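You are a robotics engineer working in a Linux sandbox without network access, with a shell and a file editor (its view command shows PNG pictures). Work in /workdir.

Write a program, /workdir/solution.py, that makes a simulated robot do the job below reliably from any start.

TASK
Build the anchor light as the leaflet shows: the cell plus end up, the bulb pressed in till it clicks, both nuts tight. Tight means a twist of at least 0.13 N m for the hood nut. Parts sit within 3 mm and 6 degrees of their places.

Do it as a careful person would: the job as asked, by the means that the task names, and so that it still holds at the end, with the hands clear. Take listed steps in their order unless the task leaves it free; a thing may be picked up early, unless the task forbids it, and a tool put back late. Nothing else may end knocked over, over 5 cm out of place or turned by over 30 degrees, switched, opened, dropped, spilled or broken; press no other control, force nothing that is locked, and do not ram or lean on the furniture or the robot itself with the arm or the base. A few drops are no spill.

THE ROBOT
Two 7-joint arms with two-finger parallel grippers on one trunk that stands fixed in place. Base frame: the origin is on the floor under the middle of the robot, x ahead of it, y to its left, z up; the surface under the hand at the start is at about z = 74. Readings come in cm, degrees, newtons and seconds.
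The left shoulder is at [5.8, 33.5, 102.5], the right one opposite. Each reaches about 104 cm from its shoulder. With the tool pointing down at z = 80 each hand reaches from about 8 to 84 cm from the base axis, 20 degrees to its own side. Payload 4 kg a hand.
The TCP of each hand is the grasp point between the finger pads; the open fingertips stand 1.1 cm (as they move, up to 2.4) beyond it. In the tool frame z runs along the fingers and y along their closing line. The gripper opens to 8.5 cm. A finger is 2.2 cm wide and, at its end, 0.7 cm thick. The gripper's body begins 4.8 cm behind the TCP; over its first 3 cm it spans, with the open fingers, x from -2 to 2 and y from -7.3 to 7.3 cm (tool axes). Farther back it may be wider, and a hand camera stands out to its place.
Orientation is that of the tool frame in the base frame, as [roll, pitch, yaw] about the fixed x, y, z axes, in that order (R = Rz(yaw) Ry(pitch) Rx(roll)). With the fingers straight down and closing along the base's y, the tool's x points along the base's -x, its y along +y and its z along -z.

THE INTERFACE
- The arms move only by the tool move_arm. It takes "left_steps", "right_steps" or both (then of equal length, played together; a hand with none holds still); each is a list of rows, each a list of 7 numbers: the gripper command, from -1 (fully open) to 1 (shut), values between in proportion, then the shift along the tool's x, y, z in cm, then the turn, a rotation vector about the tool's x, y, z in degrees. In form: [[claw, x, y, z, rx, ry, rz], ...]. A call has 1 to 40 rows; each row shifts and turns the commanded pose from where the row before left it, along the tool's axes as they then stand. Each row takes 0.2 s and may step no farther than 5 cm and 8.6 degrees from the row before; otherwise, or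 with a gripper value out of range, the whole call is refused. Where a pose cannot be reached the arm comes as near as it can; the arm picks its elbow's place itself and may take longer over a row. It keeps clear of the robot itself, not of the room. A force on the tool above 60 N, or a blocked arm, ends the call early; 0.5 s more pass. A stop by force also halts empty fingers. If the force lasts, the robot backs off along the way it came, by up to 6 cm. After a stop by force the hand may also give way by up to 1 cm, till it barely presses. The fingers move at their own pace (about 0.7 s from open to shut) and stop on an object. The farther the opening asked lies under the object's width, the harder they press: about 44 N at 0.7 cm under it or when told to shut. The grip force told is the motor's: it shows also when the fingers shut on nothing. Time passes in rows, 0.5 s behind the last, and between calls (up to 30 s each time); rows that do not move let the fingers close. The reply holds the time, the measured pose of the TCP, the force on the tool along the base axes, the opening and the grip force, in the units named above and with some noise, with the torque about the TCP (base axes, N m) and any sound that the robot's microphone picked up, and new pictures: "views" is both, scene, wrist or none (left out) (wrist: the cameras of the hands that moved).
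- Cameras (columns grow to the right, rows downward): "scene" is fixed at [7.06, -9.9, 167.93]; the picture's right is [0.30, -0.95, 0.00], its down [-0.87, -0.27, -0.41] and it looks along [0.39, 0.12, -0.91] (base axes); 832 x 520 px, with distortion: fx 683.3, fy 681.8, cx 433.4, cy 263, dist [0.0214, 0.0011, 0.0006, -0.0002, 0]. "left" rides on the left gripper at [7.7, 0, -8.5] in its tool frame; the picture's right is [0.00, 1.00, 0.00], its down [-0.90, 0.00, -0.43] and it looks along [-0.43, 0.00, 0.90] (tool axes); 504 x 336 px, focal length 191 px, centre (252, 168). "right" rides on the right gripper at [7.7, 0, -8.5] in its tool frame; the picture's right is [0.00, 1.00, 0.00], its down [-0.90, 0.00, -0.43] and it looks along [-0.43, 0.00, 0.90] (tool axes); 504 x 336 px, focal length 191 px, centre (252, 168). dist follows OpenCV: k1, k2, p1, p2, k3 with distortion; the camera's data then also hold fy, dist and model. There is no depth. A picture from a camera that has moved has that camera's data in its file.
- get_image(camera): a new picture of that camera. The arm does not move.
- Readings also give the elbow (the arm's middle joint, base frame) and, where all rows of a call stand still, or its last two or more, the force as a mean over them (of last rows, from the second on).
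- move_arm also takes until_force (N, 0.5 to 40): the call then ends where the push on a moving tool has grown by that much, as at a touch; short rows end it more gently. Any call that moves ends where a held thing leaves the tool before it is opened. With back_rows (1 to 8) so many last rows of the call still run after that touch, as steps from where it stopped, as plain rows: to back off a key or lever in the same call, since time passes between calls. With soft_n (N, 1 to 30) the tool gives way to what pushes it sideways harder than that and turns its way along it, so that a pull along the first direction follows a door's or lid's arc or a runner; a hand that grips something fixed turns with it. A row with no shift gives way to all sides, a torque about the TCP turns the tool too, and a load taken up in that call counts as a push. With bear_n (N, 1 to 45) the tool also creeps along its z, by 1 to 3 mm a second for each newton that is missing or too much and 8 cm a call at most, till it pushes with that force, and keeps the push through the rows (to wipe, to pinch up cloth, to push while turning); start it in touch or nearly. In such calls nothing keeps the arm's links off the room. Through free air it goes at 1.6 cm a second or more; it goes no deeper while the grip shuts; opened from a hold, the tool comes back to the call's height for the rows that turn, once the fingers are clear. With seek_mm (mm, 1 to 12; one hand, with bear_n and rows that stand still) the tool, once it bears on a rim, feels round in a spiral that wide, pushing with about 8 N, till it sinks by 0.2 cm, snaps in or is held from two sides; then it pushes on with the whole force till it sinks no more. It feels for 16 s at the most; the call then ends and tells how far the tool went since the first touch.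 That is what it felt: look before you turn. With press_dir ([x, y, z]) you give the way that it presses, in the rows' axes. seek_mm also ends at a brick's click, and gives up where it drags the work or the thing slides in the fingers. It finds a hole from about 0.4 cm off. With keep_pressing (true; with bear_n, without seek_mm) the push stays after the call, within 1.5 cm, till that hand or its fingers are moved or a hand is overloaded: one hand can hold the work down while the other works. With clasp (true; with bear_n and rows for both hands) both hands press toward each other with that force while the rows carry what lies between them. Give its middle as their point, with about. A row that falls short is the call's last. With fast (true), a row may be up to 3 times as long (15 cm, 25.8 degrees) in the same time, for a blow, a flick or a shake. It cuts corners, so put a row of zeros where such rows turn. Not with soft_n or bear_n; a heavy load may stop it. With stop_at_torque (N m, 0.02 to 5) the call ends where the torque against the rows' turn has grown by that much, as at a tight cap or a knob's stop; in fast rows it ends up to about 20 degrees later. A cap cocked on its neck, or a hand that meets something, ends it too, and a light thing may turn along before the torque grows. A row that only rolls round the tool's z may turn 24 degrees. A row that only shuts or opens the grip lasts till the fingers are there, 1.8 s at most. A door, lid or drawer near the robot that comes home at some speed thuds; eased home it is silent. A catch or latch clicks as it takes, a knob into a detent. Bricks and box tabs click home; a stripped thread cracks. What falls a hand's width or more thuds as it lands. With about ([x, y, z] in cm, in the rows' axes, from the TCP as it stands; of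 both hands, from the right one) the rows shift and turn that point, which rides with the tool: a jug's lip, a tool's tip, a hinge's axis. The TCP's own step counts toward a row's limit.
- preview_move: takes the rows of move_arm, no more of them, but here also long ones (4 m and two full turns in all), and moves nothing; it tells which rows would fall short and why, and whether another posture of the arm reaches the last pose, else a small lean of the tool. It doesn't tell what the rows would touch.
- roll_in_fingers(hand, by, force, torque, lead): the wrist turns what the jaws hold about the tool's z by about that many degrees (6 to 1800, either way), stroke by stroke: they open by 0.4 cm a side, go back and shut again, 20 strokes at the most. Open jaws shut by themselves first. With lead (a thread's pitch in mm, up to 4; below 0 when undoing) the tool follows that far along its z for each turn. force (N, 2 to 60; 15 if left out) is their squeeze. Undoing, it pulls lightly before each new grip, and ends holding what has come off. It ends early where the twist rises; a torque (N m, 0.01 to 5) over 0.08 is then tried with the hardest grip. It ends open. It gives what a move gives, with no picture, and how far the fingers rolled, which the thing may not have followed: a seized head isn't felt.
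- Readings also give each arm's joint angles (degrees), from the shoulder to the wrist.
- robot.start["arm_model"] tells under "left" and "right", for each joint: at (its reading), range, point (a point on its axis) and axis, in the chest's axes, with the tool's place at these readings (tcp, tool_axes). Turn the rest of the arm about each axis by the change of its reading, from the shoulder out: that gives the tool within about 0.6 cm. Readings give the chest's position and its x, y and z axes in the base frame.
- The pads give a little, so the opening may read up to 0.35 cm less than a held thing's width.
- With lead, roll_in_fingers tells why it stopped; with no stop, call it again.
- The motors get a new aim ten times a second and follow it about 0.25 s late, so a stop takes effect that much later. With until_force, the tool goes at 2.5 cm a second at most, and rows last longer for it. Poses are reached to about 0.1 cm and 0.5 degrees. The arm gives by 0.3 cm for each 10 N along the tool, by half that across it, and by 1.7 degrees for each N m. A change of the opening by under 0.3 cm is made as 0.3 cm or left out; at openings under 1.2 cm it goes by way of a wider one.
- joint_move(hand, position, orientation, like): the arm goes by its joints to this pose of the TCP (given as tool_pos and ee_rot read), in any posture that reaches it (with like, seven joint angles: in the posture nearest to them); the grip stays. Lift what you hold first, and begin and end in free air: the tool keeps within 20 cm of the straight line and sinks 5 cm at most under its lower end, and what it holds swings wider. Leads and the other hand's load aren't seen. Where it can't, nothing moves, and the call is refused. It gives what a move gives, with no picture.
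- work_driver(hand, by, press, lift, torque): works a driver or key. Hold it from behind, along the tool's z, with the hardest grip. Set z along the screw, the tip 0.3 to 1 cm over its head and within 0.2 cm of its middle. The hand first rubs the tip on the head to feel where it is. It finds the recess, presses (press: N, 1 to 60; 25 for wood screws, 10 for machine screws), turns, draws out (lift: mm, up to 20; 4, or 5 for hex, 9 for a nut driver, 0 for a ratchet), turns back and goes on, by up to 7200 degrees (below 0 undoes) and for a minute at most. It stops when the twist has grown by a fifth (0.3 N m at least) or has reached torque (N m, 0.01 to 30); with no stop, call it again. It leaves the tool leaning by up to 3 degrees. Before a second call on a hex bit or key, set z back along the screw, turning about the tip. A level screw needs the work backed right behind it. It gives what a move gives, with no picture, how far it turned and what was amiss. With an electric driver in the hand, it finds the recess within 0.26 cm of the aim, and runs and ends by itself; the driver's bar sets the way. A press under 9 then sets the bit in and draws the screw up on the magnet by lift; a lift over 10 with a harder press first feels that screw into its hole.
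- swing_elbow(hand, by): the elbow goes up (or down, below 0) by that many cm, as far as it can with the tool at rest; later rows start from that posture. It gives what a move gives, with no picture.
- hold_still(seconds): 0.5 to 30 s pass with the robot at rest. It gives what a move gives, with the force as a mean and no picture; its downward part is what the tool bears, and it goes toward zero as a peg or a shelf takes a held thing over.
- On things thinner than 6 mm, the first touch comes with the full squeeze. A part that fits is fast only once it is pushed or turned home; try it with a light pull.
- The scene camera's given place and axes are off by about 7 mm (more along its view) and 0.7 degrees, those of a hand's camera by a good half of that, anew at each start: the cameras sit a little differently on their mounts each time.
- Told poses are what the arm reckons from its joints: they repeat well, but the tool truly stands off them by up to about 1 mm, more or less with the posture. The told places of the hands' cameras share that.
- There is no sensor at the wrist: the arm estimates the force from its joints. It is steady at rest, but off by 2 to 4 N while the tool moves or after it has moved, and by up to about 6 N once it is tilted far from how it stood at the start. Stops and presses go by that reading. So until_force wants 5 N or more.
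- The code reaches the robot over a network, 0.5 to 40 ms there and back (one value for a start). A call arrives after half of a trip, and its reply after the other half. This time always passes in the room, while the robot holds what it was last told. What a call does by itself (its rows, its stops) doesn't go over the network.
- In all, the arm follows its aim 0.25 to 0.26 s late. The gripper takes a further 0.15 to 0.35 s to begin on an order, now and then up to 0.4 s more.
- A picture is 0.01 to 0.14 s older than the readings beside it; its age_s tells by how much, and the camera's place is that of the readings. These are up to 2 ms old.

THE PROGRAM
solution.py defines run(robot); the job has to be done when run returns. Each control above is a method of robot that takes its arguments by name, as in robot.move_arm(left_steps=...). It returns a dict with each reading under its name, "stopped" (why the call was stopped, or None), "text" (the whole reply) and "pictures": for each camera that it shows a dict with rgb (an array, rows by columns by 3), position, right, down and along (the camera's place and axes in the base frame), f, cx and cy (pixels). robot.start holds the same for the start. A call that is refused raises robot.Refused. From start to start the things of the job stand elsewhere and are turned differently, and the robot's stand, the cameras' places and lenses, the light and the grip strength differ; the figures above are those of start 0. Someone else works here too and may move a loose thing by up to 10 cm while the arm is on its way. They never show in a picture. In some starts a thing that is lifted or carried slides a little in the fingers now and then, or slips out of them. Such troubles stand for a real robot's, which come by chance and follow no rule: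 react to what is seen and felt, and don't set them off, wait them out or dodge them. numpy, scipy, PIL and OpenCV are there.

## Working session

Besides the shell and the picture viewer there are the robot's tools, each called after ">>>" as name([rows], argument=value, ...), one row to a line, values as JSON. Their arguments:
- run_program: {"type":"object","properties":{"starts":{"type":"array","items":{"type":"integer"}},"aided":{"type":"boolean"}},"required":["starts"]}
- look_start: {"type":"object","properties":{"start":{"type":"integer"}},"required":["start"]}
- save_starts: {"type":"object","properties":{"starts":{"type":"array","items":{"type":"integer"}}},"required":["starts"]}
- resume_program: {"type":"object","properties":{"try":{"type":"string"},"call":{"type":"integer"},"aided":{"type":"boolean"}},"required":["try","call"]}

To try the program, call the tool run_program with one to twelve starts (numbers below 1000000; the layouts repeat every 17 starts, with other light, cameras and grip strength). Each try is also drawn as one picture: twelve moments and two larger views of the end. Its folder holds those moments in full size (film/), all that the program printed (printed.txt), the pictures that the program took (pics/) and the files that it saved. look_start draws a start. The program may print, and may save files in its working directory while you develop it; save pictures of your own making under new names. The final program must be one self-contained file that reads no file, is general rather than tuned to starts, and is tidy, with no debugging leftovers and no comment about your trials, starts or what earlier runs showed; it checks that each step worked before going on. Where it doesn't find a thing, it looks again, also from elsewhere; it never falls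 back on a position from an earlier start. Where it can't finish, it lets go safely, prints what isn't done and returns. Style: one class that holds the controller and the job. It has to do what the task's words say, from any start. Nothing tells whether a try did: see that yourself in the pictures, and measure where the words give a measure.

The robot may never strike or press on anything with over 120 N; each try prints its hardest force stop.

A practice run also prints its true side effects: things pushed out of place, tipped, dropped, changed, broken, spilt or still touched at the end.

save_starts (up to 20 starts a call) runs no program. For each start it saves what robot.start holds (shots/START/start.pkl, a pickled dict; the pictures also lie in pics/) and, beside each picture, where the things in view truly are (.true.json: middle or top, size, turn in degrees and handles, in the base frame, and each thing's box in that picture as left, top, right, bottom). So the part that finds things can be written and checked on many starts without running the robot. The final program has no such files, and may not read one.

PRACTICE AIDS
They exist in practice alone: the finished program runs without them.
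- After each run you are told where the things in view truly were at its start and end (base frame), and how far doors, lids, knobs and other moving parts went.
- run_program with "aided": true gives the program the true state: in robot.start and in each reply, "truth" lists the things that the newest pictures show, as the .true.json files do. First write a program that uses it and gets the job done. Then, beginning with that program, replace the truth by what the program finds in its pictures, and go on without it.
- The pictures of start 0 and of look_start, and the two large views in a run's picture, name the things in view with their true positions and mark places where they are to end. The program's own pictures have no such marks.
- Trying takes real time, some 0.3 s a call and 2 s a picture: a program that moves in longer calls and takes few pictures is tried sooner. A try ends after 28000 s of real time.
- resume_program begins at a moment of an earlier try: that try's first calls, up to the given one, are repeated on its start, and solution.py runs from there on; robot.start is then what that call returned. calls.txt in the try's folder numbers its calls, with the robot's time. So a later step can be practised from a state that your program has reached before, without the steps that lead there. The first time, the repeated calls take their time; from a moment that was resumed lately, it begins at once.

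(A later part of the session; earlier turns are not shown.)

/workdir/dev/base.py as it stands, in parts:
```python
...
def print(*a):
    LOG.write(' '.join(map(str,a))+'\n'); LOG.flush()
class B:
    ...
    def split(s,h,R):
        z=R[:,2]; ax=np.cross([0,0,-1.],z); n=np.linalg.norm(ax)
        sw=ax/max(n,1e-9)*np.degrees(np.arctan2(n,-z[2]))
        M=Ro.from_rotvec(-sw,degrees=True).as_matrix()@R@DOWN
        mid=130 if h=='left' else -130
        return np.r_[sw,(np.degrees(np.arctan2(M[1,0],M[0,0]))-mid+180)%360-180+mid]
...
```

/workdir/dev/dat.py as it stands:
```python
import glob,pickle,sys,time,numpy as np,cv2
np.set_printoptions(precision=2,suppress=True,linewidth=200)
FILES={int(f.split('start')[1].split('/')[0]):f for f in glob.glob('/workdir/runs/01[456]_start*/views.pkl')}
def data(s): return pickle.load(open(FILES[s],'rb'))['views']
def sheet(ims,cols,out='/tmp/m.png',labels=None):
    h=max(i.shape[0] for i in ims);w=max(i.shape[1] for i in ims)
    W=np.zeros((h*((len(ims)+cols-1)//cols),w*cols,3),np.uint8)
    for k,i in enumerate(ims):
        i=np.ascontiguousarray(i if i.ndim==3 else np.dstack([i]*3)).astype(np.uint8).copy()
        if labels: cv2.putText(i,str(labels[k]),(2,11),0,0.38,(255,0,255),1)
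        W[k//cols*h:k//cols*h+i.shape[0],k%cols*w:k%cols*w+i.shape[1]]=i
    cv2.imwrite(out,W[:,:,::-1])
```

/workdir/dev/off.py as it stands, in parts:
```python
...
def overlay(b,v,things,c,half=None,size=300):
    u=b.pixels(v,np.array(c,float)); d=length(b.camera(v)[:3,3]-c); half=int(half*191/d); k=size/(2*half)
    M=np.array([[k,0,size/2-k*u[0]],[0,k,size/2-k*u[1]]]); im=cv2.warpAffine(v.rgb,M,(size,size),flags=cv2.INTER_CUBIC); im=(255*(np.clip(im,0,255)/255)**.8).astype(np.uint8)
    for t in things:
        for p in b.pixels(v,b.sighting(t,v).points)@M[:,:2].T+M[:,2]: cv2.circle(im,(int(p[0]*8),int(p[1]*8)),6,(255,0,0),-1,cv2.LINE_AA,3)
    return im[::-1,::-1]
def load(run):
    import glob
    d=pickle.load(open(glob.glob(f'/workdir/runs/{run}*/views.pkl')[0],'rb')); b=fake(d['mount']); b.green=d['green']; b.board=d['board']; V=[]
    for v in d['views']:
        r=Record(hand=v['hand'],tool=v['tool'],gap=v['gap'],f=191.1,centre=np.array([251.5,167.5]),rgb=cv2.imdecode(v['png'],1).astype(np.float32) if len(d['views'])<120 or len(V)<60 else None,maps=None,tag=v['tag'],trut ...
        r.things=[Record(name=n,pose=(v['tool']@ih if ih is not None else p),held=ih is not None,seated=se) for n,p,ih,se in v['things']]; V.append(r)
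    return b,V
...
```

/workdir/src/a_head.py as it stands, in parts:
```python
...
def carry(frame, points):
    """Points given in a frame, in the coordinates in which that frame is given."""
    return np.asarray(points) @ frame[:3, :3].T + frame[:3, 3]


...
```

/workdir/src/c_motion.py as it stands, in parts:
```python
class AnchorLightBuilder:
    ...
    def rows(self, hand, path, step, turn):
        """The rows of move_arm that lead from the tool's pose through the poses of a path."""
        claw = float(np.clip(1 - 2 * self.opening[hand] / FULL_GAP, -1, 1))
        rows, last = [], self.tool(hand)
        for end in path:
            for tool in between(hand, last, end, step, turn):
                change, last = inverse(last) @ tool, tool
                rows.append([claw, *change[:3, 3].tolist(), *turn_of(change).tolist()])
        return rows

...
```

>>> run_program(starts=[17,21], aided=true)

```text
start 17: the program crashed; ended at 1837 s after 997 calls; force stops 0; side effects: none; picture: runs/018_start17/film.png
truly, at the start (base frame, cm): blue cell middle [34.6, 10.0, 77.9], turned 121.0 degrees; lamp deck middle [57.6, 7.5, 76.9], turned -1.0 degrees; ribbed lens middle [55.2, -22.7, 78.0], turned 166.0 degrees; lamp hood middle [57.1, -4.0, 76.7], turned 96.0 degrees; yellow bulb middle [36.9, 21.8, 74.9], turned 138.0 degrees; hood nut middle [35.2, -19.8, 75.9], turned -117.0 degrees; hood nut middle [60.2, -15.8, 75.9], turned 149.0 degrees; anchor light base middle [46.5, -5.0, 82.4], turned -90.0 degrees; anchor light kit board middle [46.5, -5.0, 74.8], turned -90.0 degrees; anchor light leaflet middle [76.0, -5.0, 87.3], turned -90.0 degrees
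truly, at the end (base frame, cm): lamp deck middle [46.6, -5.0, 81.9], turned -90.0 degrees; ribbed lens middle [46.6, -5.0, 85.2], turned -165.0 degrees; lamp hood middle [46.6, -4.7, 90.0], turned 90.0 degrees; hood nut middle [46.6, -0.8, 89.6], turned 157.0 degrees; hood nut middle [49.6, -5.9, 90.2], turned 168.0 degrees; anchor light base middle [46.6, -4.9, 82.4], turned -90.0 degrees; anchor light kit board middle [46.5, -5.0, 74.8], turned -90.0 degrees
Trying again: the hood has been moved.
Trying again: the nut is not in the fingers.
Trying again: the nut has been moved.
Trying again: the nut has been moved.
Trying again: the nut has been moved.
Trying again: the nut has been moved.
Trying again: the nut has been moved.
Trying again: the nut has been moved.
Trying again: the nut has been moved.
Trying again: the nut has been moved.
Trying again: the nut has been moved.
Traceback (most recent call last):
  File "solution.py", line 1191, in run
    try: b.build()
         ~~~~~~~^^
  File "solution.py", line 1125, in build
    self.install(part)
    ~~~~~~~~~~~~^^^^^^
  File "solution.py", line 1085, in install
    raise RuntimeError(f'the {part.name} could not be put in place')
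RuntimeError: the nut could not be put in place

start 21: the program crashed; ended at 1105 s after 621 calls; force stops 0; side effects: none; picture: runs/018_start21/film.png
truly, at the start (base frame, cm): blue cell middle [32.0, -7.0, 77.9], turned -24.0 degrees; lamp deck middle [48.4, 14.8, 76.9], turned -17.0 degrees; ribbed lens middle [57.7, 4.2, 78.0], turned -10.0 degrees; lamp hood middle [34.4, 7.6, 76.7], turned 106.0 degrees; yellow bulb middle [59.4, 21.1, 75.8], turned -78.0 degrees; hood nut middle [52.0, -15.5, 75.9], turned -31.0 degrees; hood nut middle [47.4, -19.1, 75.9], turned -77.0 degrees; anchor light leaflet middle [74.2, 10.6, 87.3], turned -93.0 degrees; anchor light base middle [46.5, 0.0, 82.4], turned -90.0 degrees; anchor light kit board middle [46.5, 0.0, 74.8], turned -90.0 degrees
truly, at the end (base frame, cm): lamp deck middle [46.5, 0.0, 81.9], turned -90.0 degrees; ribbed lens middle [46.6, 0.1, 85.2], turned -30.0 degrees; lamp hood middle [46.5, -0.1, 89.9], turned 90.0 degrees; yellow bulb middle [46.5, 0.0, 84.5], turned -180.0 degrees; hood nut middle [42.5, 1.2, 76.4], turned -133.0 degrees; hood nut middle [46.5, -4.1, 89.6], turned 108.0 degrees; anchor light base middle [46.5, 0.0, 82.4], turned -91.0 degrees; anchor light kit board middle [46.5, 0.0, 74.8], turned -90.0 degrees; anchor light leaflet middle [74.2, 10.6, 87.3], turned -93.0 degrees
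Trying again: the nut is not in the fingers.
Trying again: the nut has been moved.
Trying again: the nut has been moved.
Trying again: no hand can get at the nut.
Trying again: no hand can get at the nut.
Trying again: no hand can get at the nut.
Trying again: no hand can get at the nut.
Trying again: no hand can get at the nut.
Trying again: no hand can get at the nut.
Trying again: no hand can get at the nut.
Traceback (most recent call last):
  File "solution.py", line 1191, in run
    try: b.build()
         ~~~~~~~^^
  File "solution.py", line 1125, in build
    self.install(part)
    ~~~~~~~~~~~~^^^^^^
  File "solution.py", line 1085, in install
    raise RuntimeError(f'the {part.name} could not be put in place')
RuntimeError: the nut could not be put in place
```

```bash
cd /workdir; sed -n '19,140p' runs/018_start17/log.txt | grep -v "search\|gap .* yaw -\?[0-9]*$x" | sed 's/stopped in row/row/; s/(left hand)://; s/(right hand)://; s/the force on the tool changed.*\[/force [/; s/move_arm //' | cut -c1-200
```

```text
  fit/seat base v14 0.64 moved [-0.02  0.1   0.02] [-0.03 -0.1  -0.06] err [0.03 0.12 0.07] tilt 0/0 yaw 0.0
     {'until_force': 7} right [46.54 -5.   82.47] F [-2.5, -0.6, -0.9] Tz 0.08 g 3.28 t 126.0 | row 25  force []
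    lower 0.76 [ 0.03 -0.04]
  confirm cell v15 0.64 err [0.02 0.12 0.14] tilt 0/0
PLAN deck left seats=True [57.62  7.52 79.95] lean 0 yaw 179 cost 0.8 open 4.6 -> [46.53 -4.88 85.06] lean 0 yaw 90 cost 0.7 open 3.6 3.6s t=143.2
  settle deck v18 0.73 [57.6   7.51 76.87] err [ 0.    0.01 -0.03] tilt 0/0 yaw 0.1
    lower -0.12 [-0.07 -0.06]
  fit/aim deck v19 0.67 moved [-0.04 -0.    0.14] [ 0.   -0.3   0.11] err [0.04 0.04 0.02] tilt 1/1 yaw -0.2
  fit/seat base v19 0.53 moved [-0.08 -0.15  0.  ] [-0.01  0.04  0.78] err [-0.05 -0.03  0.07] tilt 0/0 yaw 0.8
     {'until_force': 7} left [46.46 -5.02 84.99] F [0.4, 0.8, -0.4] Tz 0.06 g 2.48 t 174.8 | row 38  force []
    lower 0.71 [ 0.02 -0.04]
  confirm deck v20 0.69 err [0.05 0.07 0.1 ] tilt 0/0 yaw 0.8
PLAN bulb left seats=True [37.98 23.09 76.76] lean 35 yaw 230 cost 2.3 open 4.1 -> [44.68 -5.36 86.32] lean 55 yaw 191 cost 8.8 open 3.1 2.2s t=190.2
  settle bulb v23 0.46 [36.9  21.85 74.97] err [-0.    0.05  0.07] tilt 90/90
    lower -0.01 [-0.05 -0.02]
  fit/aim bulb v24 0.45 moved [-0.02  0.    0.18] [0.   1.29 0.14] err [-0.06  0.04  0.08] tilt 1/5
  fit/seat base v24 0.55 moved [-0.02 -0.05 -0.  ] [-0.04  0.03 -0.16] err [-0.07 -0.08  0.07] tilt 0/0 yaw 0.6
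     {'until_force': 7} left [44.59 -5.41 88.1 ] F [-1.2, 0.4, -0.9] Tz -0.05 g 1.88 t 217.7 | row 7  force []
    lower 2.47 [0.01 0.03]
     {'bear_n': 15, 'seek_mm': 3} left [44.64 -5.53 86.23] F [-1.0, 0.8, 0.6] Tz -0.11 g 1.88 t 225.8 | row 6  it sank and bears again, or is held from two  []
     {'until_force': 7} left [44.63 -5.54 86.23] F [-1.3, 0.5, 0.0] Tz -0.02 g 1.88 t 226.9 | row 3  force []
    lower 2.50 [-0.01 -0.01]
  confirm bulb v25 0.51 err [-0.06  0.03  0.04] tilt 0/0
     {'until_force': 6} left [46.49 -5.16 89.35] F [1.2, -0.6, 0.7] Tz 0.09 g 0.0 t 241.6 | row 14  force []
    lower 0.81 [ 0.04 -0.09]
     {'bear_n': 15} left [46.52 -5.22 89.3 ] F [-0.1, 1.3, 14.9] Tz 0.08 g 0.0 t 243.3 |  []
     {'bear_n': 22} left [46.52 -5.2  89.2 ] F [-1.9, 4.3, 21.7] Tz 0.04 g 0.0 t 245.1 |  ['heard: snap']
PLAN lens right seats=True [ 55.26 -22.66  81.33] lean 0 yaw -143 cost 0.2 open 7.7 -> [46.45 -5.07 88.61] lean 0 yaw -119 cost 0.3 open 6.7 4.7s t=260.1
  settle lens v28 0.78 [ 55.22 -22.7   78.05] err [0.02 0.   0.05] tilt 0/0
    lower 0.10 [-0.03  0.02]
  fit/aim lens v29 0.76 moved [ 0.02  0.01 -0.03] [ 0.09 -0.02  0.15] err [-0.05 -0.01  0.09] tilt 0/0
  fit/seat base v29 0.54 moved [0.12 0.08 0.  ] [ 0.01 -0.03  0.66] err [0.06 0.   0.07] tilt 0/0 yaw 1.3
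     {'until_force': 7} right [46.52 -4.99 88.7 ] F [-3.0, -0.7, 0.9] Tz -0.02 g 5.44 t 288.2 | row 26  force []
    lower 0.82 [-0.02  0.03]
  confirm lens v30 0.69 err [0.06 0.01 0.1 ] tilt 0/0
PLAN hood right seats=True [57.13 -3.91 79.54] lean 0 yaw -134 cost 0.9 open 5.1 -> [46.58 -4.99 92.53] lean 0 yaw -139 cost 0.5 open 4.1 4.6s t=302.8
  settle hood v33 0.13 [57.74 -3.48 76.71] err [ 0.64 -5.68  0.01] tilt 0/0 yaw 4.3
TROUBLE RuntimeError: the hood has been moved 312.9
PLAN hood right seats=True [57.12  2.25 79.53] lean 0 yaw -126 cost 1.4 open 5.1 -> [46.58 -4.99 92.53] lean 0 yaw -129 cost 0.5 open 4.1 3.9s t=344.3
  settle hood v38 0.73 [57.16  2.26 76.73] err [0.06 0.06 0.03] tilt 0/0 yaw 0.2
    lower -0.01 [0.01 0.07]
  fit/aim hood v39 0.64 moved [-0.    0.01  0.15] [ 0.01  0.11 -0.15] err [-0.03  0.06 -0.02] tilt 0/0 yaw 0.4
  fit/seat base v39 0.50 moved [0.01 0.01 0.  ] [ 0.03 -0.06 -0.34] err [0.07 0.01 0.07] tilt 0/0 yaw 1.0
     {'until_force': 7} right [46.59 -4.91 92.6 ] F [-1.9, 0.2, 2.1] Tz -0.2 g 2.88 t 366.4 | row 12  force []
    lower 0.72 [-0.05  0.03]
  confirm hood v40 0.69 err [-0.02  0.02  0.09] tilt 0/0 yaw 1.0
PLAN nut left seats=True [ 35.23 -19.8   78.18] lean 0 yaw 103 cost 1.1 open 4.2 -> [46.51 -0.88 92.64] lean 0 yaw 141 cost 3.6 open 3.2 7.4s t=386.3
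  settle nut v43 0.65 [ 35.22 -19.76  75.92] err [0.02 0.04 0.02] tilt 0/0
    lower -0.03 [-0.01  0.03]
  fit/aim nut v44 0.44 moved [-0.02  0.   -0.35] [ 0.   0.5 -0. ] err [ 0.05 -0.07 -0.04] tilt 0/2
  fit/seat base v44 0.51 moved [ 0.01 -0.07 -0.01] [-0.06  0.08 -0.59] err [ 0.08 -0.06  0.06] tilt 0/0 yaw 0.4
     {'until_force': 7} left [46.57 -0.91 92.16] F [0.3, -1.4, 0.0] Tz 0.12 g 1.92 t 412.6 | row 9  force []
    lower 0.72 [-0.01  0.04]
     {'stop_at_torque': 0.2} left [46.56 -0.91 92.13] F [-1.3, -0.1, -1.6] Tz 0.05 g 1.92 t 415.7 |  []
     {'stop_at_torque': 0.2} left [46.53 -0.92 92.7 ] F [-3.2, 1.3, 0.2] Tz 0.09 g 1.92 t 424.6 |  []
     {'stop_at_torque': 0.2} left [46.53 -0.88 92.47] F [0.7, 0.4, -0.9] Tz 0.05 g 1.96 t 435.1 |  []
     {'stop_at_torque': 0.2} left [46.54 -0.87 92.5 ] F [-0.3, -0.4, -0.9] Tz 0.1 g 1.92 t 446.0 |  []
     {'stop_at_torque': 0.2} left [46.55 -0.91 92.52] F [-1.8, 0.5, -0.7] Tz 0.03 g 1.92 t 455.8 |  []
     {'stop_at_torque': 0.2} left [46.5  -0.92 92.41] F [-3.6, 0.6, -1.1] Tz -0.05 g 1.92 t 464.7 |  []
     {'stop_at_torque': 0.2} left [46.53 -0.89 92.45] F [-3.8, 1.5, 0.7] Tz 0.1 g 1.92 t 474.1 |  []
     {'stop_at_torque': 0.2} left [46.58 -0.86 92.36] F [-1.0, -0.7, 1.5] Tz -0.03 g 1.96 t 483.5 |  []
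     {'stop_at_torque': 0.2} left [46.55 -0.87 92.38] F [-1.7, 0.8, 0.9] Tz -0.06 g 1.92 t 492.9 |  []
     {'stop_at_torque': 0.2} left [46.53 -0.89 92.4 ] F [-0.7, -0.8, -0.3] Tz -0.03 g 1.92 t 503.5 |  []
     {'stop_at_torque': 0.2} left [46.52 -0.96 92.4 ] F [-2.2, 0.8, -0.6] Tz -0.04 g 1.96 t 514.1 |  []
     {'stop_at_torque': 0.2} left [46.56 -0.93 92.26] F [-2.6, 0.2, 0.6] Tz 0.0 g 1.92 t 523.9 |  []
     {'stop_at_torque': 0.2} left [46.54 -0.9  92.25] F [-1.1, 1.4, -0.5] Tz -0.02 g 1.92 t 534.1 |  []
     {'stop_at_torque': 0.2} left [46.53 -0.84 92.31] F [2.8, -1.7, -0.8] Tz 0.08 g 1.92 t 543.5 |  []
     {'stop_at_torque': 0.2} left [46.58 -0.85 92.27] F [3.2, -1.2, -0.1] Tz 0.08 g 1.92 t 553.9 |  []
     {'stop_at_torque': 0.2} left [46.56 -0.92 92.27] F [-2.8, -0.1, -0.9] Tz 0.0 g 1.92 t 564.0 |  []
     {'stop_at_torque': 0.2} left [46.56 -0.93 92.1 ] F [-4.2, -0.7, -0.1] Tz -0.06 g 1.92 t 574.7 |  []
     {'stop_at_torque': 0.2} left [46.57 -0.92 92.15] F [-3.5, -1.2, -0.5] Tz 0.09 g 1.96 t 585.1 |  []
     {'stop_at_torque': 0.2} left [46.57 -0.89 92.1 ] F [-4.5, 2.7, -2.2] Tz -0.02 g 1.92 t 594.6 |  []
     {'stop_at_torque': 0.2} left [46.59 -0.86 92.12] F [1.4, -0.8, -0.3] Tz 0.01 g 1.92 t 605.6 |  []
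     {'stop_at_torque': 0.2} left [46.49 -0.92 92.16] F [0.2, 2.4, 0.5] Tz -0.02 g 1.92 t 614.8 |  []
     {'stop_at_torque': 0.2} left [46.53 -0.93 91.95] F [-5.4, 1.5, 0.8] Tz 0.05 g 1.92 t 625.7 |  []
     {'stop_at_torque': 0.2} left [46.51 -0.92 92.01] F [-3.7, -0.7, 0.1] Tz -0.02 g 1.96 t 635.6 |  []
     {'stop_at_torque': 0.2} left [46.52 -0.93 92.03] F [-2.4, 1.3, -1.7] Tz -0.03 g 1.92 t 645.2 |  []
```

```bash
cd /workdir; cat > dev/lg.sh <<'E'
#!/bin/sh
sed 's/stopped in row/row/; s/(left hand)://; s/(right hand)://; s/the force on the tool changed.*\[/force [/; s/move_arm //; s/stop_at_torque/tq/; s/until_force/uf/; s/ \[\]$//; s/  */ /g' | cut -c1-${1:-190}
E
chmod +x dev/lg.sh; sed -n '141,260p' runs/018_start17/log.txt | grep -v "^    gap" | dev/lg.sh | head -70
```

```text
 {'tq': 0.2} left [46.51 -0.91 91.9 ] F [-1.7, -0.4, -0.5] Tz 0.11 g 1.92 t 655.2 | 
 {'tq': 0.2} left [46.48 -0.94 91.87] F [-2.9, -0.4, -1.5] Tz 0.0 g 1.96 t 665.3 | 
 {'tq': 0.2} left [46.53 -0.93 91.88] F [-2.2, -0.7, -1.4] Tz 0.06 g 1.92 t 674.8 | 
 {'tq': 0.2} left [46.52 -0.95 91.81] F [-0.1, -0.4, -1.2] Tz -0.03 g 1.92 t 684.2 | row 12 the torque grew by the amount asked; the com
 {'tq': 0.2} left [46.56 -0.91 91.79] F [-1.5, 0.8, 0.9] Tz -0.01 g 2.08 t 694.5 | 
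 {'tq': 0.2} left [46.57 -0.99 91.91] F [0.6, -2.0, -0.9] Tz -0.04 g 1.92 t 701.7 | row 7 the torque grew by the amount asked; the comm
 {'tq': 0.2} left [46.54 -0.9 91.8 ] F [-1.2, -1.0, -2.9] Tz 0.07 g 1.96 t 713.4 | 
 {'tq': 0.2} left [46.56 -0.94 91.8 ] F [0.3, 0.4, 0.5] Tz 0.0 g 2.08 t 720.4 | row 5 the torque grew by the amount asked; the comm
 {'tq': 0.2} left [46.58 -0.93 91.84] F [0.3, -1.1, -1.7] Tz 0.05 g 1.92 t 726.3 | row 5 the torque grew by the amount asked; the comm
 confirm nut v45 0.51 err [ 0.07 -0.04 -0.03] tilt 0/0
 search nut r13 v47 0.73 [ 60.26 -15.81 75.92] tilt 0 err [ 0.06 -0.01 0.02] tilt 0/0 1.4s
PLAN nut right seats=True [ 60.26 -15.81 78.16] lean 0 yaw -40 cost 2.5 open 4.2 -> [46.63 -9.14 92.64] lean 0 yaw -40 cost 4.1 open 3.2 5.8s t=743.1
 settle nut v48 0.60 [ 60.31 -15.79 75.91] err [0.11 0.01 0.01] tilt 0/0
 lower 0.04 [-0.03 -0.02]
 fit/aim nut v49 0.41 moved [-0.03 0.01 0.05] [ 0.02 0.74 -0.01] err [ 0.12 0.03 -0.05] tilt 1/1
 fit/seat base v49 0.52 moved [0. 0.11 0.02] [-0.06 -0.03 0.11] err [0.08 0.05 0.07] tilt 0/0 yaw 0.5
 {'uf': 7} right [46.61 -8.89 93.16] F [-1.5, -0.5, 1.1] Tz -0.16 g 2.08 t 766.5 | row 7 force
 lower 1.21 [0.03 0.09]
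 {'bear_n': 15, 'seek_mm': 3} right [46.49 -8.75 92.98] F [-6.2, -4.2, 10.1] Tz -0.07 g 1.96 t 783.6 | 
 {'uf': 7} right [46.5 -8.72 93.03] F [-4.6, -3.2, 3.0] Tz -0.07 g 1.96 t 784.8 | row 3 force
 lower 1.45 [0.01 0.03]
 {'tq': 0.2} right [46.77 -8.76 92.98] F [-1.7, -4.1, 3.8] Tz 0.02 g 1.96 t 788.3 | 
 {'tq': 0.2} right [46.66 -8.89 92.56] F [-0.7, -1.2, -0.1] Tz -0.12 g 1.92 t 798.1 | 
 {'tq': 0.2} right [46.58 -8.99 92.56] F [-1.9, -1.0, 2.3] Tz 0.02 g 1.92 t 807.6 | 
 {'tq': 0.2} right [46.62 -9.02 92.56] F [-2.8, -1.8, -0.1] Tz -0.11 g 1.96 t 817.0 | 
 {'tq': 0.2} right [46.59 -9.04 92.58] F [0.6, -2.5, 1.6] Tz -0.09 g 1.96 t 827.5 | 
 {'tq': 0.2} right [46.55 -9.06 92.56] F [-1.8, -1.3, 0.6] Tz -0.07 g 1.92 t 836.8 | 
 {'tq': 0.2} right [46.58 -8.99 92.59] F [-0.8, -0.7, 1.8] Tz -0.06 g 1.96 t 846.6 | 
 {'tq': 0.2} right [46.64 -9.07 92.46] F [-2.4, -3.1, 4.1] Tz -0.05 g 1.92 t 856.0 | 
 {'tq': 0.2} right [46.61 -8.98 92.49] F [-3.2, -1.2, 0.7] Tz 0.05 g 1.92 t 867.9 | 
 {'tq': 0.2} right [46.63 -9.05 92.44] F [-0.4, -0.8, 0.4] Tz -0.16 g 1.96 t 877.8 | 
 {'tq': 0.2} right [46.56 -9.04 92.4 ] F [-0.6, -1.0, 0.2] Tz -0.06 g 1.96 t 887.4 | 
 {'tq': 0.2} right [46.61 -9.04 92.47] F [0.4, -0.4, 1.3] Tz -0.14 g 1.96 t 897.1 | 
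 {'tq': 0.2} right [46.68 -9.02 92.41] F [0.4, -1.7, -1.2] Tz -0.14 g 1.92 t 906.3 | 
 {'tq': 0.2} right [46.68 -9.02 92.31] F [-0.9, -1.6, -0.3] Tz -0.04 g 1.92 t 915.6 | 
 {'tq': 0.2} right [46.64 -9.03 92.37] F [-1.0, -2.8, 2.0] Tz 0.08 g 1.92 t 925.0 | 
 {'tq': 0.2} right [46.57 -9.03 92.34] F [-0.4, -1.0, 1.6] Tz 0.01 g 1.96 t 934.5 | 
 {'tq': 0.2} right [46.69 -9.02 92.19] F [-0.6, -0.8, -0.9] Tz -0.06 g 1.92 t 943.9 | 
 {'tq': 0.2} right [46.66 -8.98 92.21] F [-1.9, 0.5, 0.0] Tz -0.08 g 1.92 t 953.1 | 
 {'tq': 0.2} right [46.65 -9.02 92.22] F [-5.3, -3.4, 0.4] Tz -0.01 g 1.92 t 963.9 | 
 {'tq': 0.2} right [46.69 -8.99 92.22] F [-1.8, -1.1, 1.8] Tz -0.02 g 1.92 t 973.9 | 
 {'tq': 0.2} right [46.7 -9.02 92.21] F [-2.7, -1.5, -0.7] Tz -0.07 g 1.96 t 984.6 | 
 {'tq': 0.2} right [46.62 -9. 92.19] F [0.0, -0.4, -0.2] Tz -0.01 g 1.96 t 994.0 | 
 {'tq': 0.2} right [46.61 -8.95 92.08] F [-0.5, 0.3, 1.0] Tz -0.07 g 1.92 t 1003.9 | 
 {'tq': 0.2} right [46.65 -9.05 92.09] F [-1.2, -0.3, 1.7] Tz -0.14 g 1.96 t 1011.1 | row 3 the torque grew by the amount asked; the com
 {'tq': 0.2} right [46.62 -8.98 92.06] F [-0.1, -2.0, 3.1] Tz 0.05 g 1.92 t 1019.6 | 
 {'tq': 0.2} right [46.64 -9.02 92.12] F [-1.7, -0.4, 3.9] Tz -0.15 g 1.92 t 1028.3 | 
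 {'tq': 0.2} right [46.52 -9.14 92. ] F [-4.4, -1.8, 4.9] Tz 0.01 g 1.92 t 1038.4 | 
 {'tq': 0.2} right [46.64 -9.07 92.06] F [-6.2, -5.9, 9.0] Tz 0.04 g 1.92 t 1048.5 | 
 {'tq': 0.2} right [46.81 -9.12 92.08] F [-0.5, 0.5, 2.8] Tz -0.15 g 1.92 t 1056.9 | row 3 the torque grew by the amount asked; the com
 {'tq': 0.2} right [46.69 -9.11 92.07] F [-0.7, -0.4, 5.0] Tz -0.01 g 2.04 t 1067.1 | 
 {'tq': 0.2} right [46.56 -9.06 91.93] F [-3.9, -4.6, 5.7] Tz -0.09 g 1.92 t 1075.4 | 
 {'tq': 0.2} right [46.79 -8.88 92.05] F [-2.5, -3.2, 11.2] Tz -0.06 g 1.92 t 1086.6 | 
TROUBLE RuntimeError: the nut is not in the fingers 1092.6
 search nut r13 v51 0.40 [53.86 4.52 75.92] tilt 90 err [ 7.26 5.32 -13.68] tilt 90/0 1.0s
 search nut r13 v53 0.32 [61.88 16.86 75.38] tilt 90 err [ 15.28 17.66 -14.22] tilt 90/0 1.7s
 search nut r48 v63 0.43 [32.71 11.18 75.9 ] tilt 90 err [-13.89 11.98 -13.7 ] tilt 90/0 2.3s
 search nut r13 v65 0.44 [32.7 16.15 75.89] tilt 90 err [-13.9 16.95 -13.71] tilt 90/0 2.0s
 search nut r13 v67 0.46 [32.69 11.52 75.91] tilt 90 err [-13.91 12.32 -13.69] tilt 90/0 1.8s
 search nut r48 v77 0.41 [32.72 14.22 75.89] tilt 90 err [-13.88 15.02 -13.71] tilt 90/0 2.8s
 search nut r13 v79 0.46 [32.7 16.32 75.9 ] tilt 90 err [-13.9 17.12 -13.7 ] tilt 90/0 1.7s
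PLAN nut left seats=False [34.09 16.27 77.67] lean 35 yaw 178 cost 2.5 open 4.2 -> [ 49.3 -19.69 77.3 ] lean 55 yaw 170 cost 5.3 open 3.2 7.3s t=1275.4
 settle nut v80 0.11 [32.65 16.79 75.92] err [-13.95 17.59 -13.68] tilt 90/0
TROUBLE RuntimeError: the nut has been moved 1287.6
 search nut r13 v82 0.46 [32.69 16.42 75.9 ] tilt 90 err [-13.91 17.22 -13.7 ] tilt 90/0 1.7s
PLAN nut left seats=False [34.38 16.36 77.53] lean 45 yaw 178 cost 5.1 open 4.2 -> [ 49.45 -19.71 77.6 ] lean 45 yaw 170 cost 2.7 open 3.2 6.6s t=1310.0
 settle nut v83 0.11 [32.92 16.17 75.9 ] err [-13.68 16.97 -13.7 ] tilt 90/0
TROUBLE RuntimeError: the nut has been moved 1322.7
 search nut r13 v85 0.46 [32.71 16.41 75.91] tilt 90 err [-13.89 17.21 -13.69] tilt 90/0 1.6s
PLAN nut left seats=False [34.09 16.36 77.68] lean 35 yaw 178 cost 2.4 open 4.2 -> [ 49.3 -19.69 77.3 ] lean 55 yaw 170 cost 5.3 open 3.2 7.0s t=1345.5
```

```bash
cd /workdir; grep -n "" runs/018_start21/log.txt | sed -n '/PLAN nut/,$p' | grep -v "^[0-9]*:    gap" | dev/lg.sh | awk 'NR<9 || NR>24' | head -60
```

```text
78:PLAN nut right seats=True [ 47.37 -19.07 78.18] lean 0 yaw -133 cost 0.1 open 4.2 -> [46.53 -4.17 92.59] lean 0 yaw -39 cost 4.2 open 3.2 5.6s t=332.1
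79: settle nut v38 0.66 [ 47.41 -19.11 75.92] err [ 0.01 -0.01 0.02] tilt 0/0
80: lower -0.06 [-0.01 -0.03]
84: fit/aim nut v39 0.49 moved [-0.03 0.01 0.05] [0.01 0.75 0. ] err [ 0.01 -0. 0.04] tilt 1/0
85: fit/seat base v39 0.40 moved [0.08 0.04 0. ] [ 0.05 0.04 -0.61] err [ 0.04 -0.03 0.02] tilt 0/0 yaw 0.4
86: {'uf': 7} right [46.54 -4.14 92.54] F [0.4, 0.2, 1.0] Tz -0.02 g 2.09 t 357.7 | row 9 force
87: lower 0.75 [-0. -0.01]
88: {'tq': 0.2} right [46.45 -4.16 92.5 ] F [-3.6, -1.5, 2.8] Tz -0.09 g 2.09 t 361.6 | 
122: {'tq': 0.2} right [46.58 -4.11 92.22] F [-1.4, -0.1, 1.1] Tz -0.09 g 2.09 t 519.6 | 
124: {'tq': 0.2} right [46.54 -4.1 92.21] F [3.8, -0.2, 2.2] Tz 0.02 g 1.97 t 529.0 | 
126: {'tq': 0.2} right [46.56 -4.11 92.08] F [0.5, -3.2, 1.8] Tz -0.14 g 1.97 t 538.4 | 
128: {'tq': 0.2} right [46.52 -4.18 92.1 ] F [-1.7, -0.4, 0.8] Tz -0.02 g 2.04 t 547.7 | 
130: {'tq': 0.2} right [46.5 -4.16 92.1 ] F [-1.2, 1.5, 1.6] Tz -0.02 g 2.09 t 557.3 | 
132: {'tq': 0.2} right [46.61 -4.11 92.12] F [0.5, -0.1, 1.3] Tz 0.13 g 2.09 t 567.0 | 
134: {'tq': 0.2} right [46.59 -4.19 91.95] F [1.0, -1.7, 1.4] Tz 0.01 g 1.92 t 575.5 | row 7 the torque grew by the amount asked; the com
136: {'tq': 0.2} right [46.55 -4.11 92.05] F [0.7, 1.2, 0.9] Tz -0.04 g 1.92 t 586.0 | 
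138: {'tq': 0.2} right [46.55 -4.13 91.9 ] F [0.9, 0.7, -0.7] Tz 0.02 g 2.09 t 594.4 | 
140: {'tq': 0.2} right [46.57 -4.13 91.96] F [1.1, -0.5, 1.0] Tz -0.02 g 1.92 t 604.6 | 
142: {'tq': 0.2} right [46.52 -4.16 91.95] F [-1.1, -1.3, 1.1] Tz -0.03 g 1.92 t 615.0 | 
144: {'tq': 0.2} right [46.51 -4.14 91.96] F [0.6, 0.0, 0.8] Tz 0.02 g 1.92 t 625.6 | 
146: {'tq': 0.2} right [46.59 -4.15 91.96] F [0.4, 0.6, 2.1] Tz -0.02 g 1.97 t 632.7 | row 4 the torque grew by the amount asked; the com
148: {'tq': 0.2} right [46.59 -4.16 91.9 ] F [1.3, 0.2, 0.4] Tz -0.07 g 1.92 t 640.0 | row 9 the torque grew by the amount asked; the com
149: confirm nut v40 0.59 err [-0.02 -0.03 0.06] tilt 0/0
150: search nut r13 v42 0.79 [ 52.03 -15.52 75.93] tilt 0 err [ 0.03 -0.02 0.03] tilt 0/0 1.0s
151:PLAN nut right seats=True [ 52.03 -15.52 78.17] lean 0 yaw -139 cost 0.1 open 4.2 -> [46.53 4.07 92.59] lean 0 yaw -40 cost 4.8 open 3.2 4.4s t=653.3
152: settle nut v43 0.66 [ 51.98 -15.46 75.92] err [-0.02 0.04 0.02] tilt 0/0
153: lower 0.01 [ 0.03 -0.02]
157: fit/aim nut v44 0.43 moved [-0.05 0.01 -0.11] [ 0.01 1.2 -0.02] err [-0.06 0.08 0.16] tilt 1/1
158: fit/seat base v44 0.47 moved [ 0.08 -0.08 0.01] [0.05 0.16 0.05] err [ 0.02 -0.11 0.02] tilt 0/0 yaw 0.4
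159: {'uf': 7} right [46.48 4.1 92.9 ] F [-0.8, 0.5, 3.3] Tz 0.01 g 1.97 t 679.5 | row 8 force
160: lower 1.20 [-0.06 0.07]
161: {'bear_n': 15, 'seek_mm': 3} right [46.58 4.1 92.68] F [-2.4, 4.5, 7.3] Tz 0.0 g 1.92 t 696.7 | 
162: {'uf': 7} right [46.56 4.09 92.71] F [0.1, -1.0, 3.7] Tz -0.06 g 1.92 t 698.0 | row 4 force
163: lower 1.43 [-0.02 -0.01]
164: {'tq': 0.2} right [46.57 4.06 92.72] F [0.2, 0.2, 2.0] Tz 0.01 g 1.92 t 699.5 | row 5 the torque grew by the amount asked; the com
166: {'tq': 0.2} right [46.63 3.95 92.58] F [0.0, -0.2, 1.4] Tz -0.01 g 2.09 t 708.3 | 
168: {'tq': 0.2} right [46.57 4.07 92.62] F [-1.8, -0.8, 1.4] Tz 0.06 g 2.04 t 716.0 | 
170:TROUBLE RuntimeError: the nut is not in the fingers 721.5
171: search nut r13 v46 0.47 [43.88 -7.45 75.92] tilt 90 err [ 1.38 -8.65 -0.48] tilt 90/82 1.3s
172: search nut r13 v48 0.48 [49.93 1.87 75.92] tilt 90 err [ 7.43 0.67 -0.48] tilt 90/82 1.4s
173: search nut r48 v58 0.40 [32.7 21.11 75.9 ] tilt 90 err [-9.8 19.91 -0.5 ] tilt 90/82 3.1s
174: search nut r13 v60 0.43 [32.7 21.23 75.91] tilt 90 err [-9.8 20.03 -0.49] tilt 90/82 1.9s
175:PLAN nut left seats=False [34.38 21.07 77.54] lean 45 yaw 175 cost 4.9 open 4.2 -> [ 49.43 -14.66 77.6 ] lean 45 yaw 170 cost 2.8 open 3.2 5.2s t=827.0
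176: settle nut v61 0.10 [33.09 21.61 75.9 ] err [-9.41 20.41 -0.5 ] tilt 90/82
177:TROUBLE RuntimeError: the nut has been moved 838.9
178: search nut r13 v63 0.43 [32.7 21.15 75.91] tilt 90 err [-9.8 19.95 -0.49] tilt 90/82 1.8s
179:PLAN nut left seats=False [34.09 21.07 77.68] lean 35 yaw 177 cost 2.1 open 4.2 -> [51.32 16.81 77.3 ] lean 55 yaw 80 cost 5.4 open 3.2 9.5s t=866.5
180: settle nut v64 0.25 [33.12 21.57 75.9 ] err [-9.38 20.37 -0.5 ] tilt 90/82
181:TROUBLE RuntimeError: the nut has been moved 873.9
182: search nut r13 v66 0.44 [32.7 16.4 75.92] tilt 90 err [-9.8 15.2 -0.48] tilt 90/82 1.9s
183: search nut r13 v68 0.46 [32.71 21.13 75.9 ] tilt 90 err [-9.79 19.93 -0.5 ] tilt 90/82 1.8s
184: search nut r48 v78 0.41 [42.52 0.76 75.91] tilt 90 err [ 0.02 -0.44 -0.49] tilt 90/82 3.1s
185: search nut r13 v80 0.43 [42.34 1.04 75.93] tilt 90 err [-0.16 -0.16 -0.47] tilt 90/82 1.8s
186:TROUBLE RuntimeError: no hand can get at the nut 969.6
187: search nut r13 v82 0.44 [42.22 0.95 75.93] tilt 90 err [-0.28 -0.25 -0.47] tilt 90/82 1.8s
188:TROUBLE RuntimeError: no hand can get at the nut 991.7
189: search nut r13 v84 0.45 [42.27 0.88 75.93] tilt 90 err [-0.23 -0.32 -0.47] tilt 90/82 2.0s
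190:TROUBLE RuntimeError: no hand can get at the nut 1013.5
191: search nut r13 v86 0.46 [42.22 0.99 75.93] tilt 90 err [-0.28 -0.21 -0.47] tilt 90/82 1.8s
192:TROUBLE RuntimeError: no hand can get at the nut 1035.6
```

```bash
cd /workdir; cat > /tmp/t4.py <<'E'
exec(open('/workdir/dev/off.py').read())
ims=[];L=[]
for run,idx in (('018_start17',(40,44,45,49)),('018_start21',(35,39,40,44))):
    b,V=load(run)
    for i in idx:
        v=V[i]; b.things=v.things; base=[t for t in v.things if t.name=='base'][0]
        c=carry(base.pose,(0,0,14.5)); ims.append(overlay(b,v,[],c,8,380)); L.append(f'{run} {i} {v.tag}')
        print(run,i,v.tag,[(t['name'].split()[-1],t['centre'],t['tilt'],t['foot_top_z']) for t in v.truth if t['name'].split()[-1] in('hood','nut','lens') and t['centre'][2]>80])
sheet(ims,4,labels=L)
E
python3 /tmp/t4.py
```

```text
018_start17 40 confirm [('lens', [46.6, -5.0, 85.2], 0, [82.1, 88.3]), ('hood', [46.6, -5.0, 89.6], 0, [87.8, 91.4])]
018_start17 44 aim [('lens', [46.6, -5.0, 85.2], 0, [82.1, 88.3]), ('hood', [46.6, -5.0, 89.6], 0, [87.8, 91.4]), ('nut', [46.4, -0.9, 92.9], 2, [91.8, 93.9])]
018_start17 45 confirm [('lens', [46.5, -5.1, 85.2], 0, [82.1, 88.3]), ('hood', [46.5, -4.8, 90.0], 9, [87.4, 92.6]), ('nut', [46.5, -0.9, 89.6], 0, [88.6, 90.6])]
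018_start17 49 aim [('lens', [46.5, -5.1, 85.2], 0, [82.1, 88.3]), ('hood', [46.5, -4.8, 90.0], 9, [87.4, 92.6]), ('nut', [46.5, -0.9, 89.6], 0, [88.6, 90.6]), ('nut', [46.5, -9.2, 92.5], 1, [91.5, 93.5])]
018_start21 35 confirm [('lens', [46.5, -0.1, 85.2], 0, [82.1, 88.3]), ('hood', [46.5, -0.1, 89.6], 0, [87.8, 91.4])]
018_start21 39 aim [('lens', [46.5, -0.1, 85.2], 0, [82.1, 88.3]), ('hood', [46.5, -0.1, 89.6], 0, [87.8, 91.4]), ('nut', [46.6, -4.2, 92.4], 0, [91.4, 93.4])]
018_start21 40 confirm [('lens', [46.6, -0.1, 85.2], 0, [82.1, 88.3]), ('hood', [46.6, -0.2, 90.0], 8, [87.5, 92.5]), ('nut', [46.6, -4.1, 89.6], 0, [88.6, 90.6])]
018_start21 44 aim [('lens', [46.6, -0.1, 85.2], 0, [82.1, 88.3]), ('hood', [46.6, -0.2, 90.0], 8, [87.5, 92.5]), ('nut', [46.6, 3.9, 92.4], 1, [91.4, 93.5]), ('nut', [46.6, -4.1, 89.6], 0, [88.6, 90.6])]
```

View /tmp/m.png

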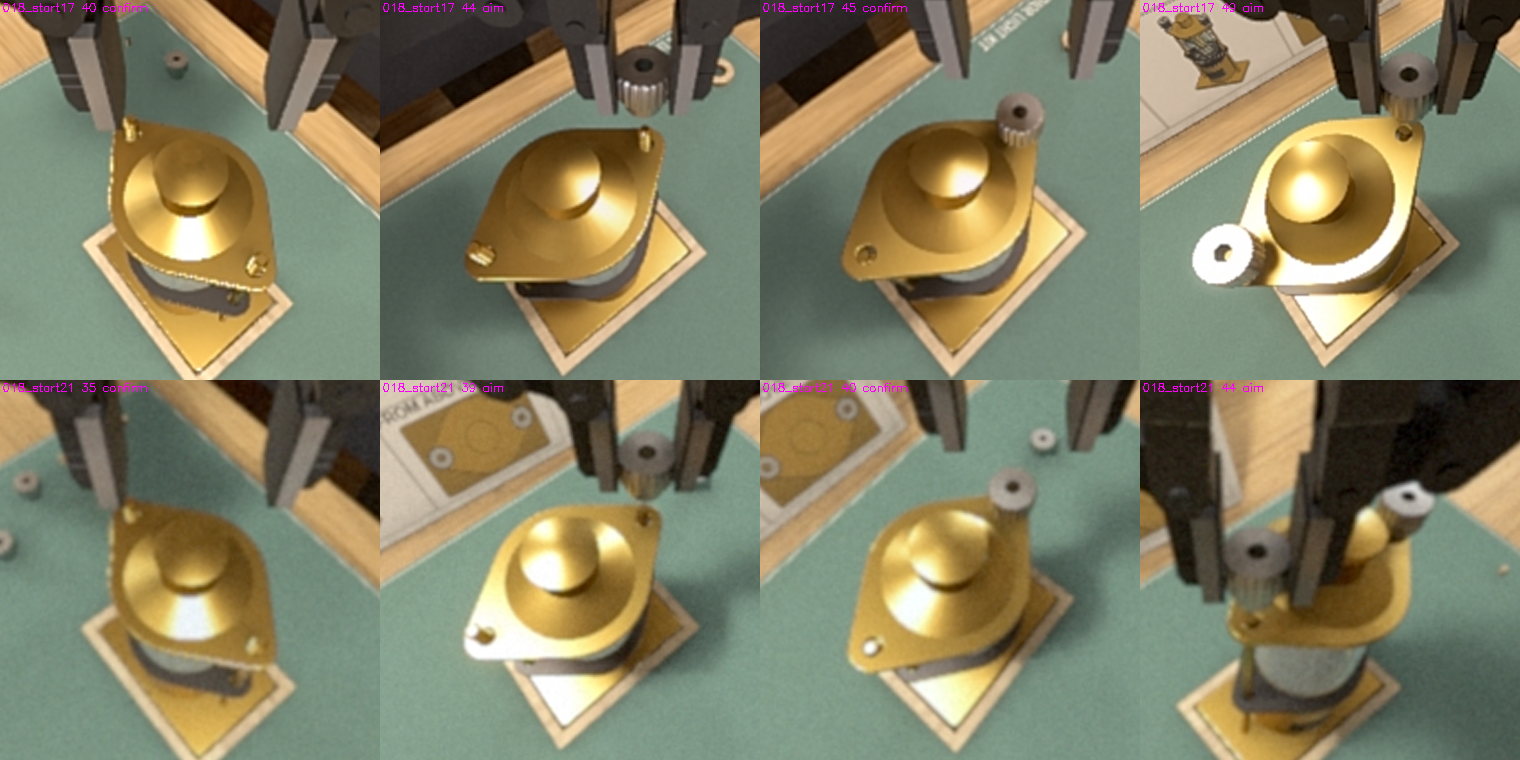

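```bash
cd /workdir; grep -n "get_image" runs/018_start21/calls.txt | sed -n '34,38p'; head -3 runs/018_start21/calls.txt; cut -c1-200 runs/013_start4/log.txt | head -40
```

```text
182:182 304.2 s get_image
190:190 315.5 s get_image
196:196 323.4 s get_image
200:200 327.7 s get_image
204:204 332.1 s get_image
1 1.1 s move_arm
2 3.8 s joint_move
3 4.5 s move_arm
   truth hood nut [52.0, -15.5, 75.9] -31.0 0 [74.9, 76.9]
   truth hood nut [46.5, -4.2, 89.7] -64.0 0 [88.7, 90.7]
grip 0 r p [46.59 -4.15 92.26] F [-1.1, 1.8, 0.4] Tz 0.13 g 1.95 37.5 t 340.1 [ 47  33  20  86 -13  64 -67]
still {} r p [46.59 -4.15 92.26] F [-1.1, 1.8, 0.4] Tz 0.1 g 1.95 36.4 t 341.4 [ 47  33  20  86 -13  64 -67]
turn 0.1 r p [46.59 -4.15 92.26] F [-0.1, -0.4, -0.3] Tz 0.03 g 1.95 37.1 t 342.4 [ 47  33  20  86 -13  64 -67] stopped in row 3 (right hand): the torque grew by the amount asked; the commanded pose i
still {} r p [46.59 -4.15 92.26] F [-0.2, -0.4, 0.0] Tz 0.03 g 1.91 37.0 t 343.8 [ 47  33  20  86 -13  64 -67]
   dT -0.07 dyaw -0.29999999999999716
grip 3 r p [46.59 -4.15 92.26] F [0.1, -0.6, -0.3] Tz 0.14 g 3.04 0.1 t 344.9 [ 47  33  20  86 -13  64 -67]
   truth hood nut [52.0, -15.5, 75.9] -31.0 0 [74.9, 76.9]
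   truth hood nut [46.5, -4.2, 89.7] -65.0 0 [88.7, 90.7]
grip 0 r p [46.59 -4.15 92.26] F [0.1, -0.5, -0.1] Tz 0.13 g 1.91 36.8 t 347.3 [ 47  33  20  86 -13  64 -67]
still {} r p [46.59 -4.15 92.26] F [0.1, -0.5, -0.2] Tz 0.15 g 1.91 36.6 t 348.6 [ 47  33  20  86 -13  64 -67]
turn 0.15 r p [46.58 -4.15 92.26] F [0.7, -0.4, 1.1] Tz 0.04 g 1.95 37.2 t 349.6 [ 47  33  20  86 -13  64 -68] stopped in row 3 (right hand): the torque grew by the amount asked; the commanded pose is
still {} r p [46.58 -4.15 92.26] F [0.5, -0.5, 1.1] Tz 0.08 g 1.95 37.3 t 351.0 [ 47  33  20  86 -13  64 -68]
   dT -0.06999999999999999 dyaw -0.7999999999999972
grip 3 r p [46.58 -4.15 92.27] F [0.5, -0.4, 0.9] Tz 0.08 g 3.04 0.1 t 352.1 [ 47  33  20  86 -13  64 -68]
   truth hood nut [52.0, -15.5, 75.9] -31.0 0 [74.9, 76.9]
   truth hood nut [46.5, -4.2, 89.7] -65.0 0 [88.7, 90.7]
grip 0 r p [46.58 -4.15 92.27] F [0.6, -0.4, 1.1] Tz 0.09 g 1.95 36.9 t 354.3 [ 47  33  20  86 -13  64 -68]
still {} r p [46.58 -4.15 92.27] F [0.4, -0.5, 1.4] Tz 0.07 g 1.95 37.0 t 355.6 [ 47  33  20  86 -13  64 -68]
turn 0.2 r p [46.57 -4.14 92.27] F [0.8, 1.1, 0.7] Tz 0.04 g 1.95 36.5 t 356.6 [ 47  33  20  86 -13  64 -68] stopped in row 3 (right hand): the torque grew by the amount asked; the commanded pose is n
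still {} r p [46.57 -4.14 92.27] F [1.0, 1.1, 0.7] Tz 0.07 g 1.95 36.6 t 357.9 [ 47  33  20  86 -13  64 -68]
   dT 0.0 dyaw -0.5
grip 3 r p [46.57 -4.14 92.27] F [0.9, 0.9, 0.7] Tz 0.09 g 3.04 0.1 t 359.1 [ 47  33  20  86 -13  64 -68]
   truth hood nut [52.0, -15.5, 75.9] -31.0 0 [74.9, 76.9]
   truth hood nut [46.5, -4.2, 89.7] -65.0 0 [88.7, 90.7]
grip 0 r p [46.57 -4.14 92.27] F [0.9, 1.1, 0.9] Tz 0.09 g 1.95 36.8 t 361.2 [ 47  33  20  86 -13  64 -68]
still {} r p [46.57 -4.14 92.27] F [0.9, 1.1, 0.6] Tz 0.09 g 1.95 36.8 t 362.6 [ 47  33  20  86 -13  64 -68]
turn 0.25 r p [46.57 -4.14 92.27] F [0.5, 1.8, -0.6] Tz 0.05 g 1.95 36.8 t 363.6 [ 47  33  20  86 -13  64 -68] stopped in row 3 (right hand): the torque grew by the amount asked; the commanded pose is
still {} r p [46.57 -4.14 92.27] F [0.4, 1.8, -0.6] Tz 0.11 g 1.95 36.7 t 364.9 [ 47  33  20  86 -13  64 -68]
   dT 0.020000000000000004 dyaw -0.3999999999999986
grip 3 r p [46.57 -4.14 92.28] F [0.3, 1.9, -0.5] Tz 0.1 g 2.96 0.1 t 366.1 [ 47  33  20  86 -13  64 -68]
   truth hood nut [52.0, -15.5, 75.9] -31.0 0 [74.9, 76.9]
   truth hood nut [46.5, -4.2, 89.7] -65.0 0 [88.7, 90.7]
grip 0 r p [46.57 -4.14 92.27] F [0.3, 1.6, -0.4] Tz 0.14 g 1.95 36.2 t 368.3 [ 47  33  20  86 -13  64 -68]
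still {} r p [46.57 -4.14 92.28] F [0.3, 1.8, -0.6] Tz 0.13 g 1.95 36.7 t 369.6 [ 47  33  20  86 -13  64 -68]
turn 0.3 r p [46.56 -4.14 92.27] F [-0.7, -0.3, -0.1] Tz 0.06 g 1.95 36.8 t 370.6 [ 48  33  20  86 -13  64 -69] stopped in row 3 (right hand): the torque grew by the amount asked; the commanded pose i
still {} r p [46.56 -4.14 92.27] F [-0.6, -0.3, 0.0] Tz 0.08 g 1.95 36.8 t 371.9 [ 48  33  20  86 -13  64 -69]
   dT -0.05 dyaw -0.29999999999999716
grip 3 r p [46.56 -4.14 92.28] F [-0.7, -0.2, 0.1] Tz 0.12 g 2.96 0.0 t 373.1 [ 48  33  20  86 -13  64 -69]
```

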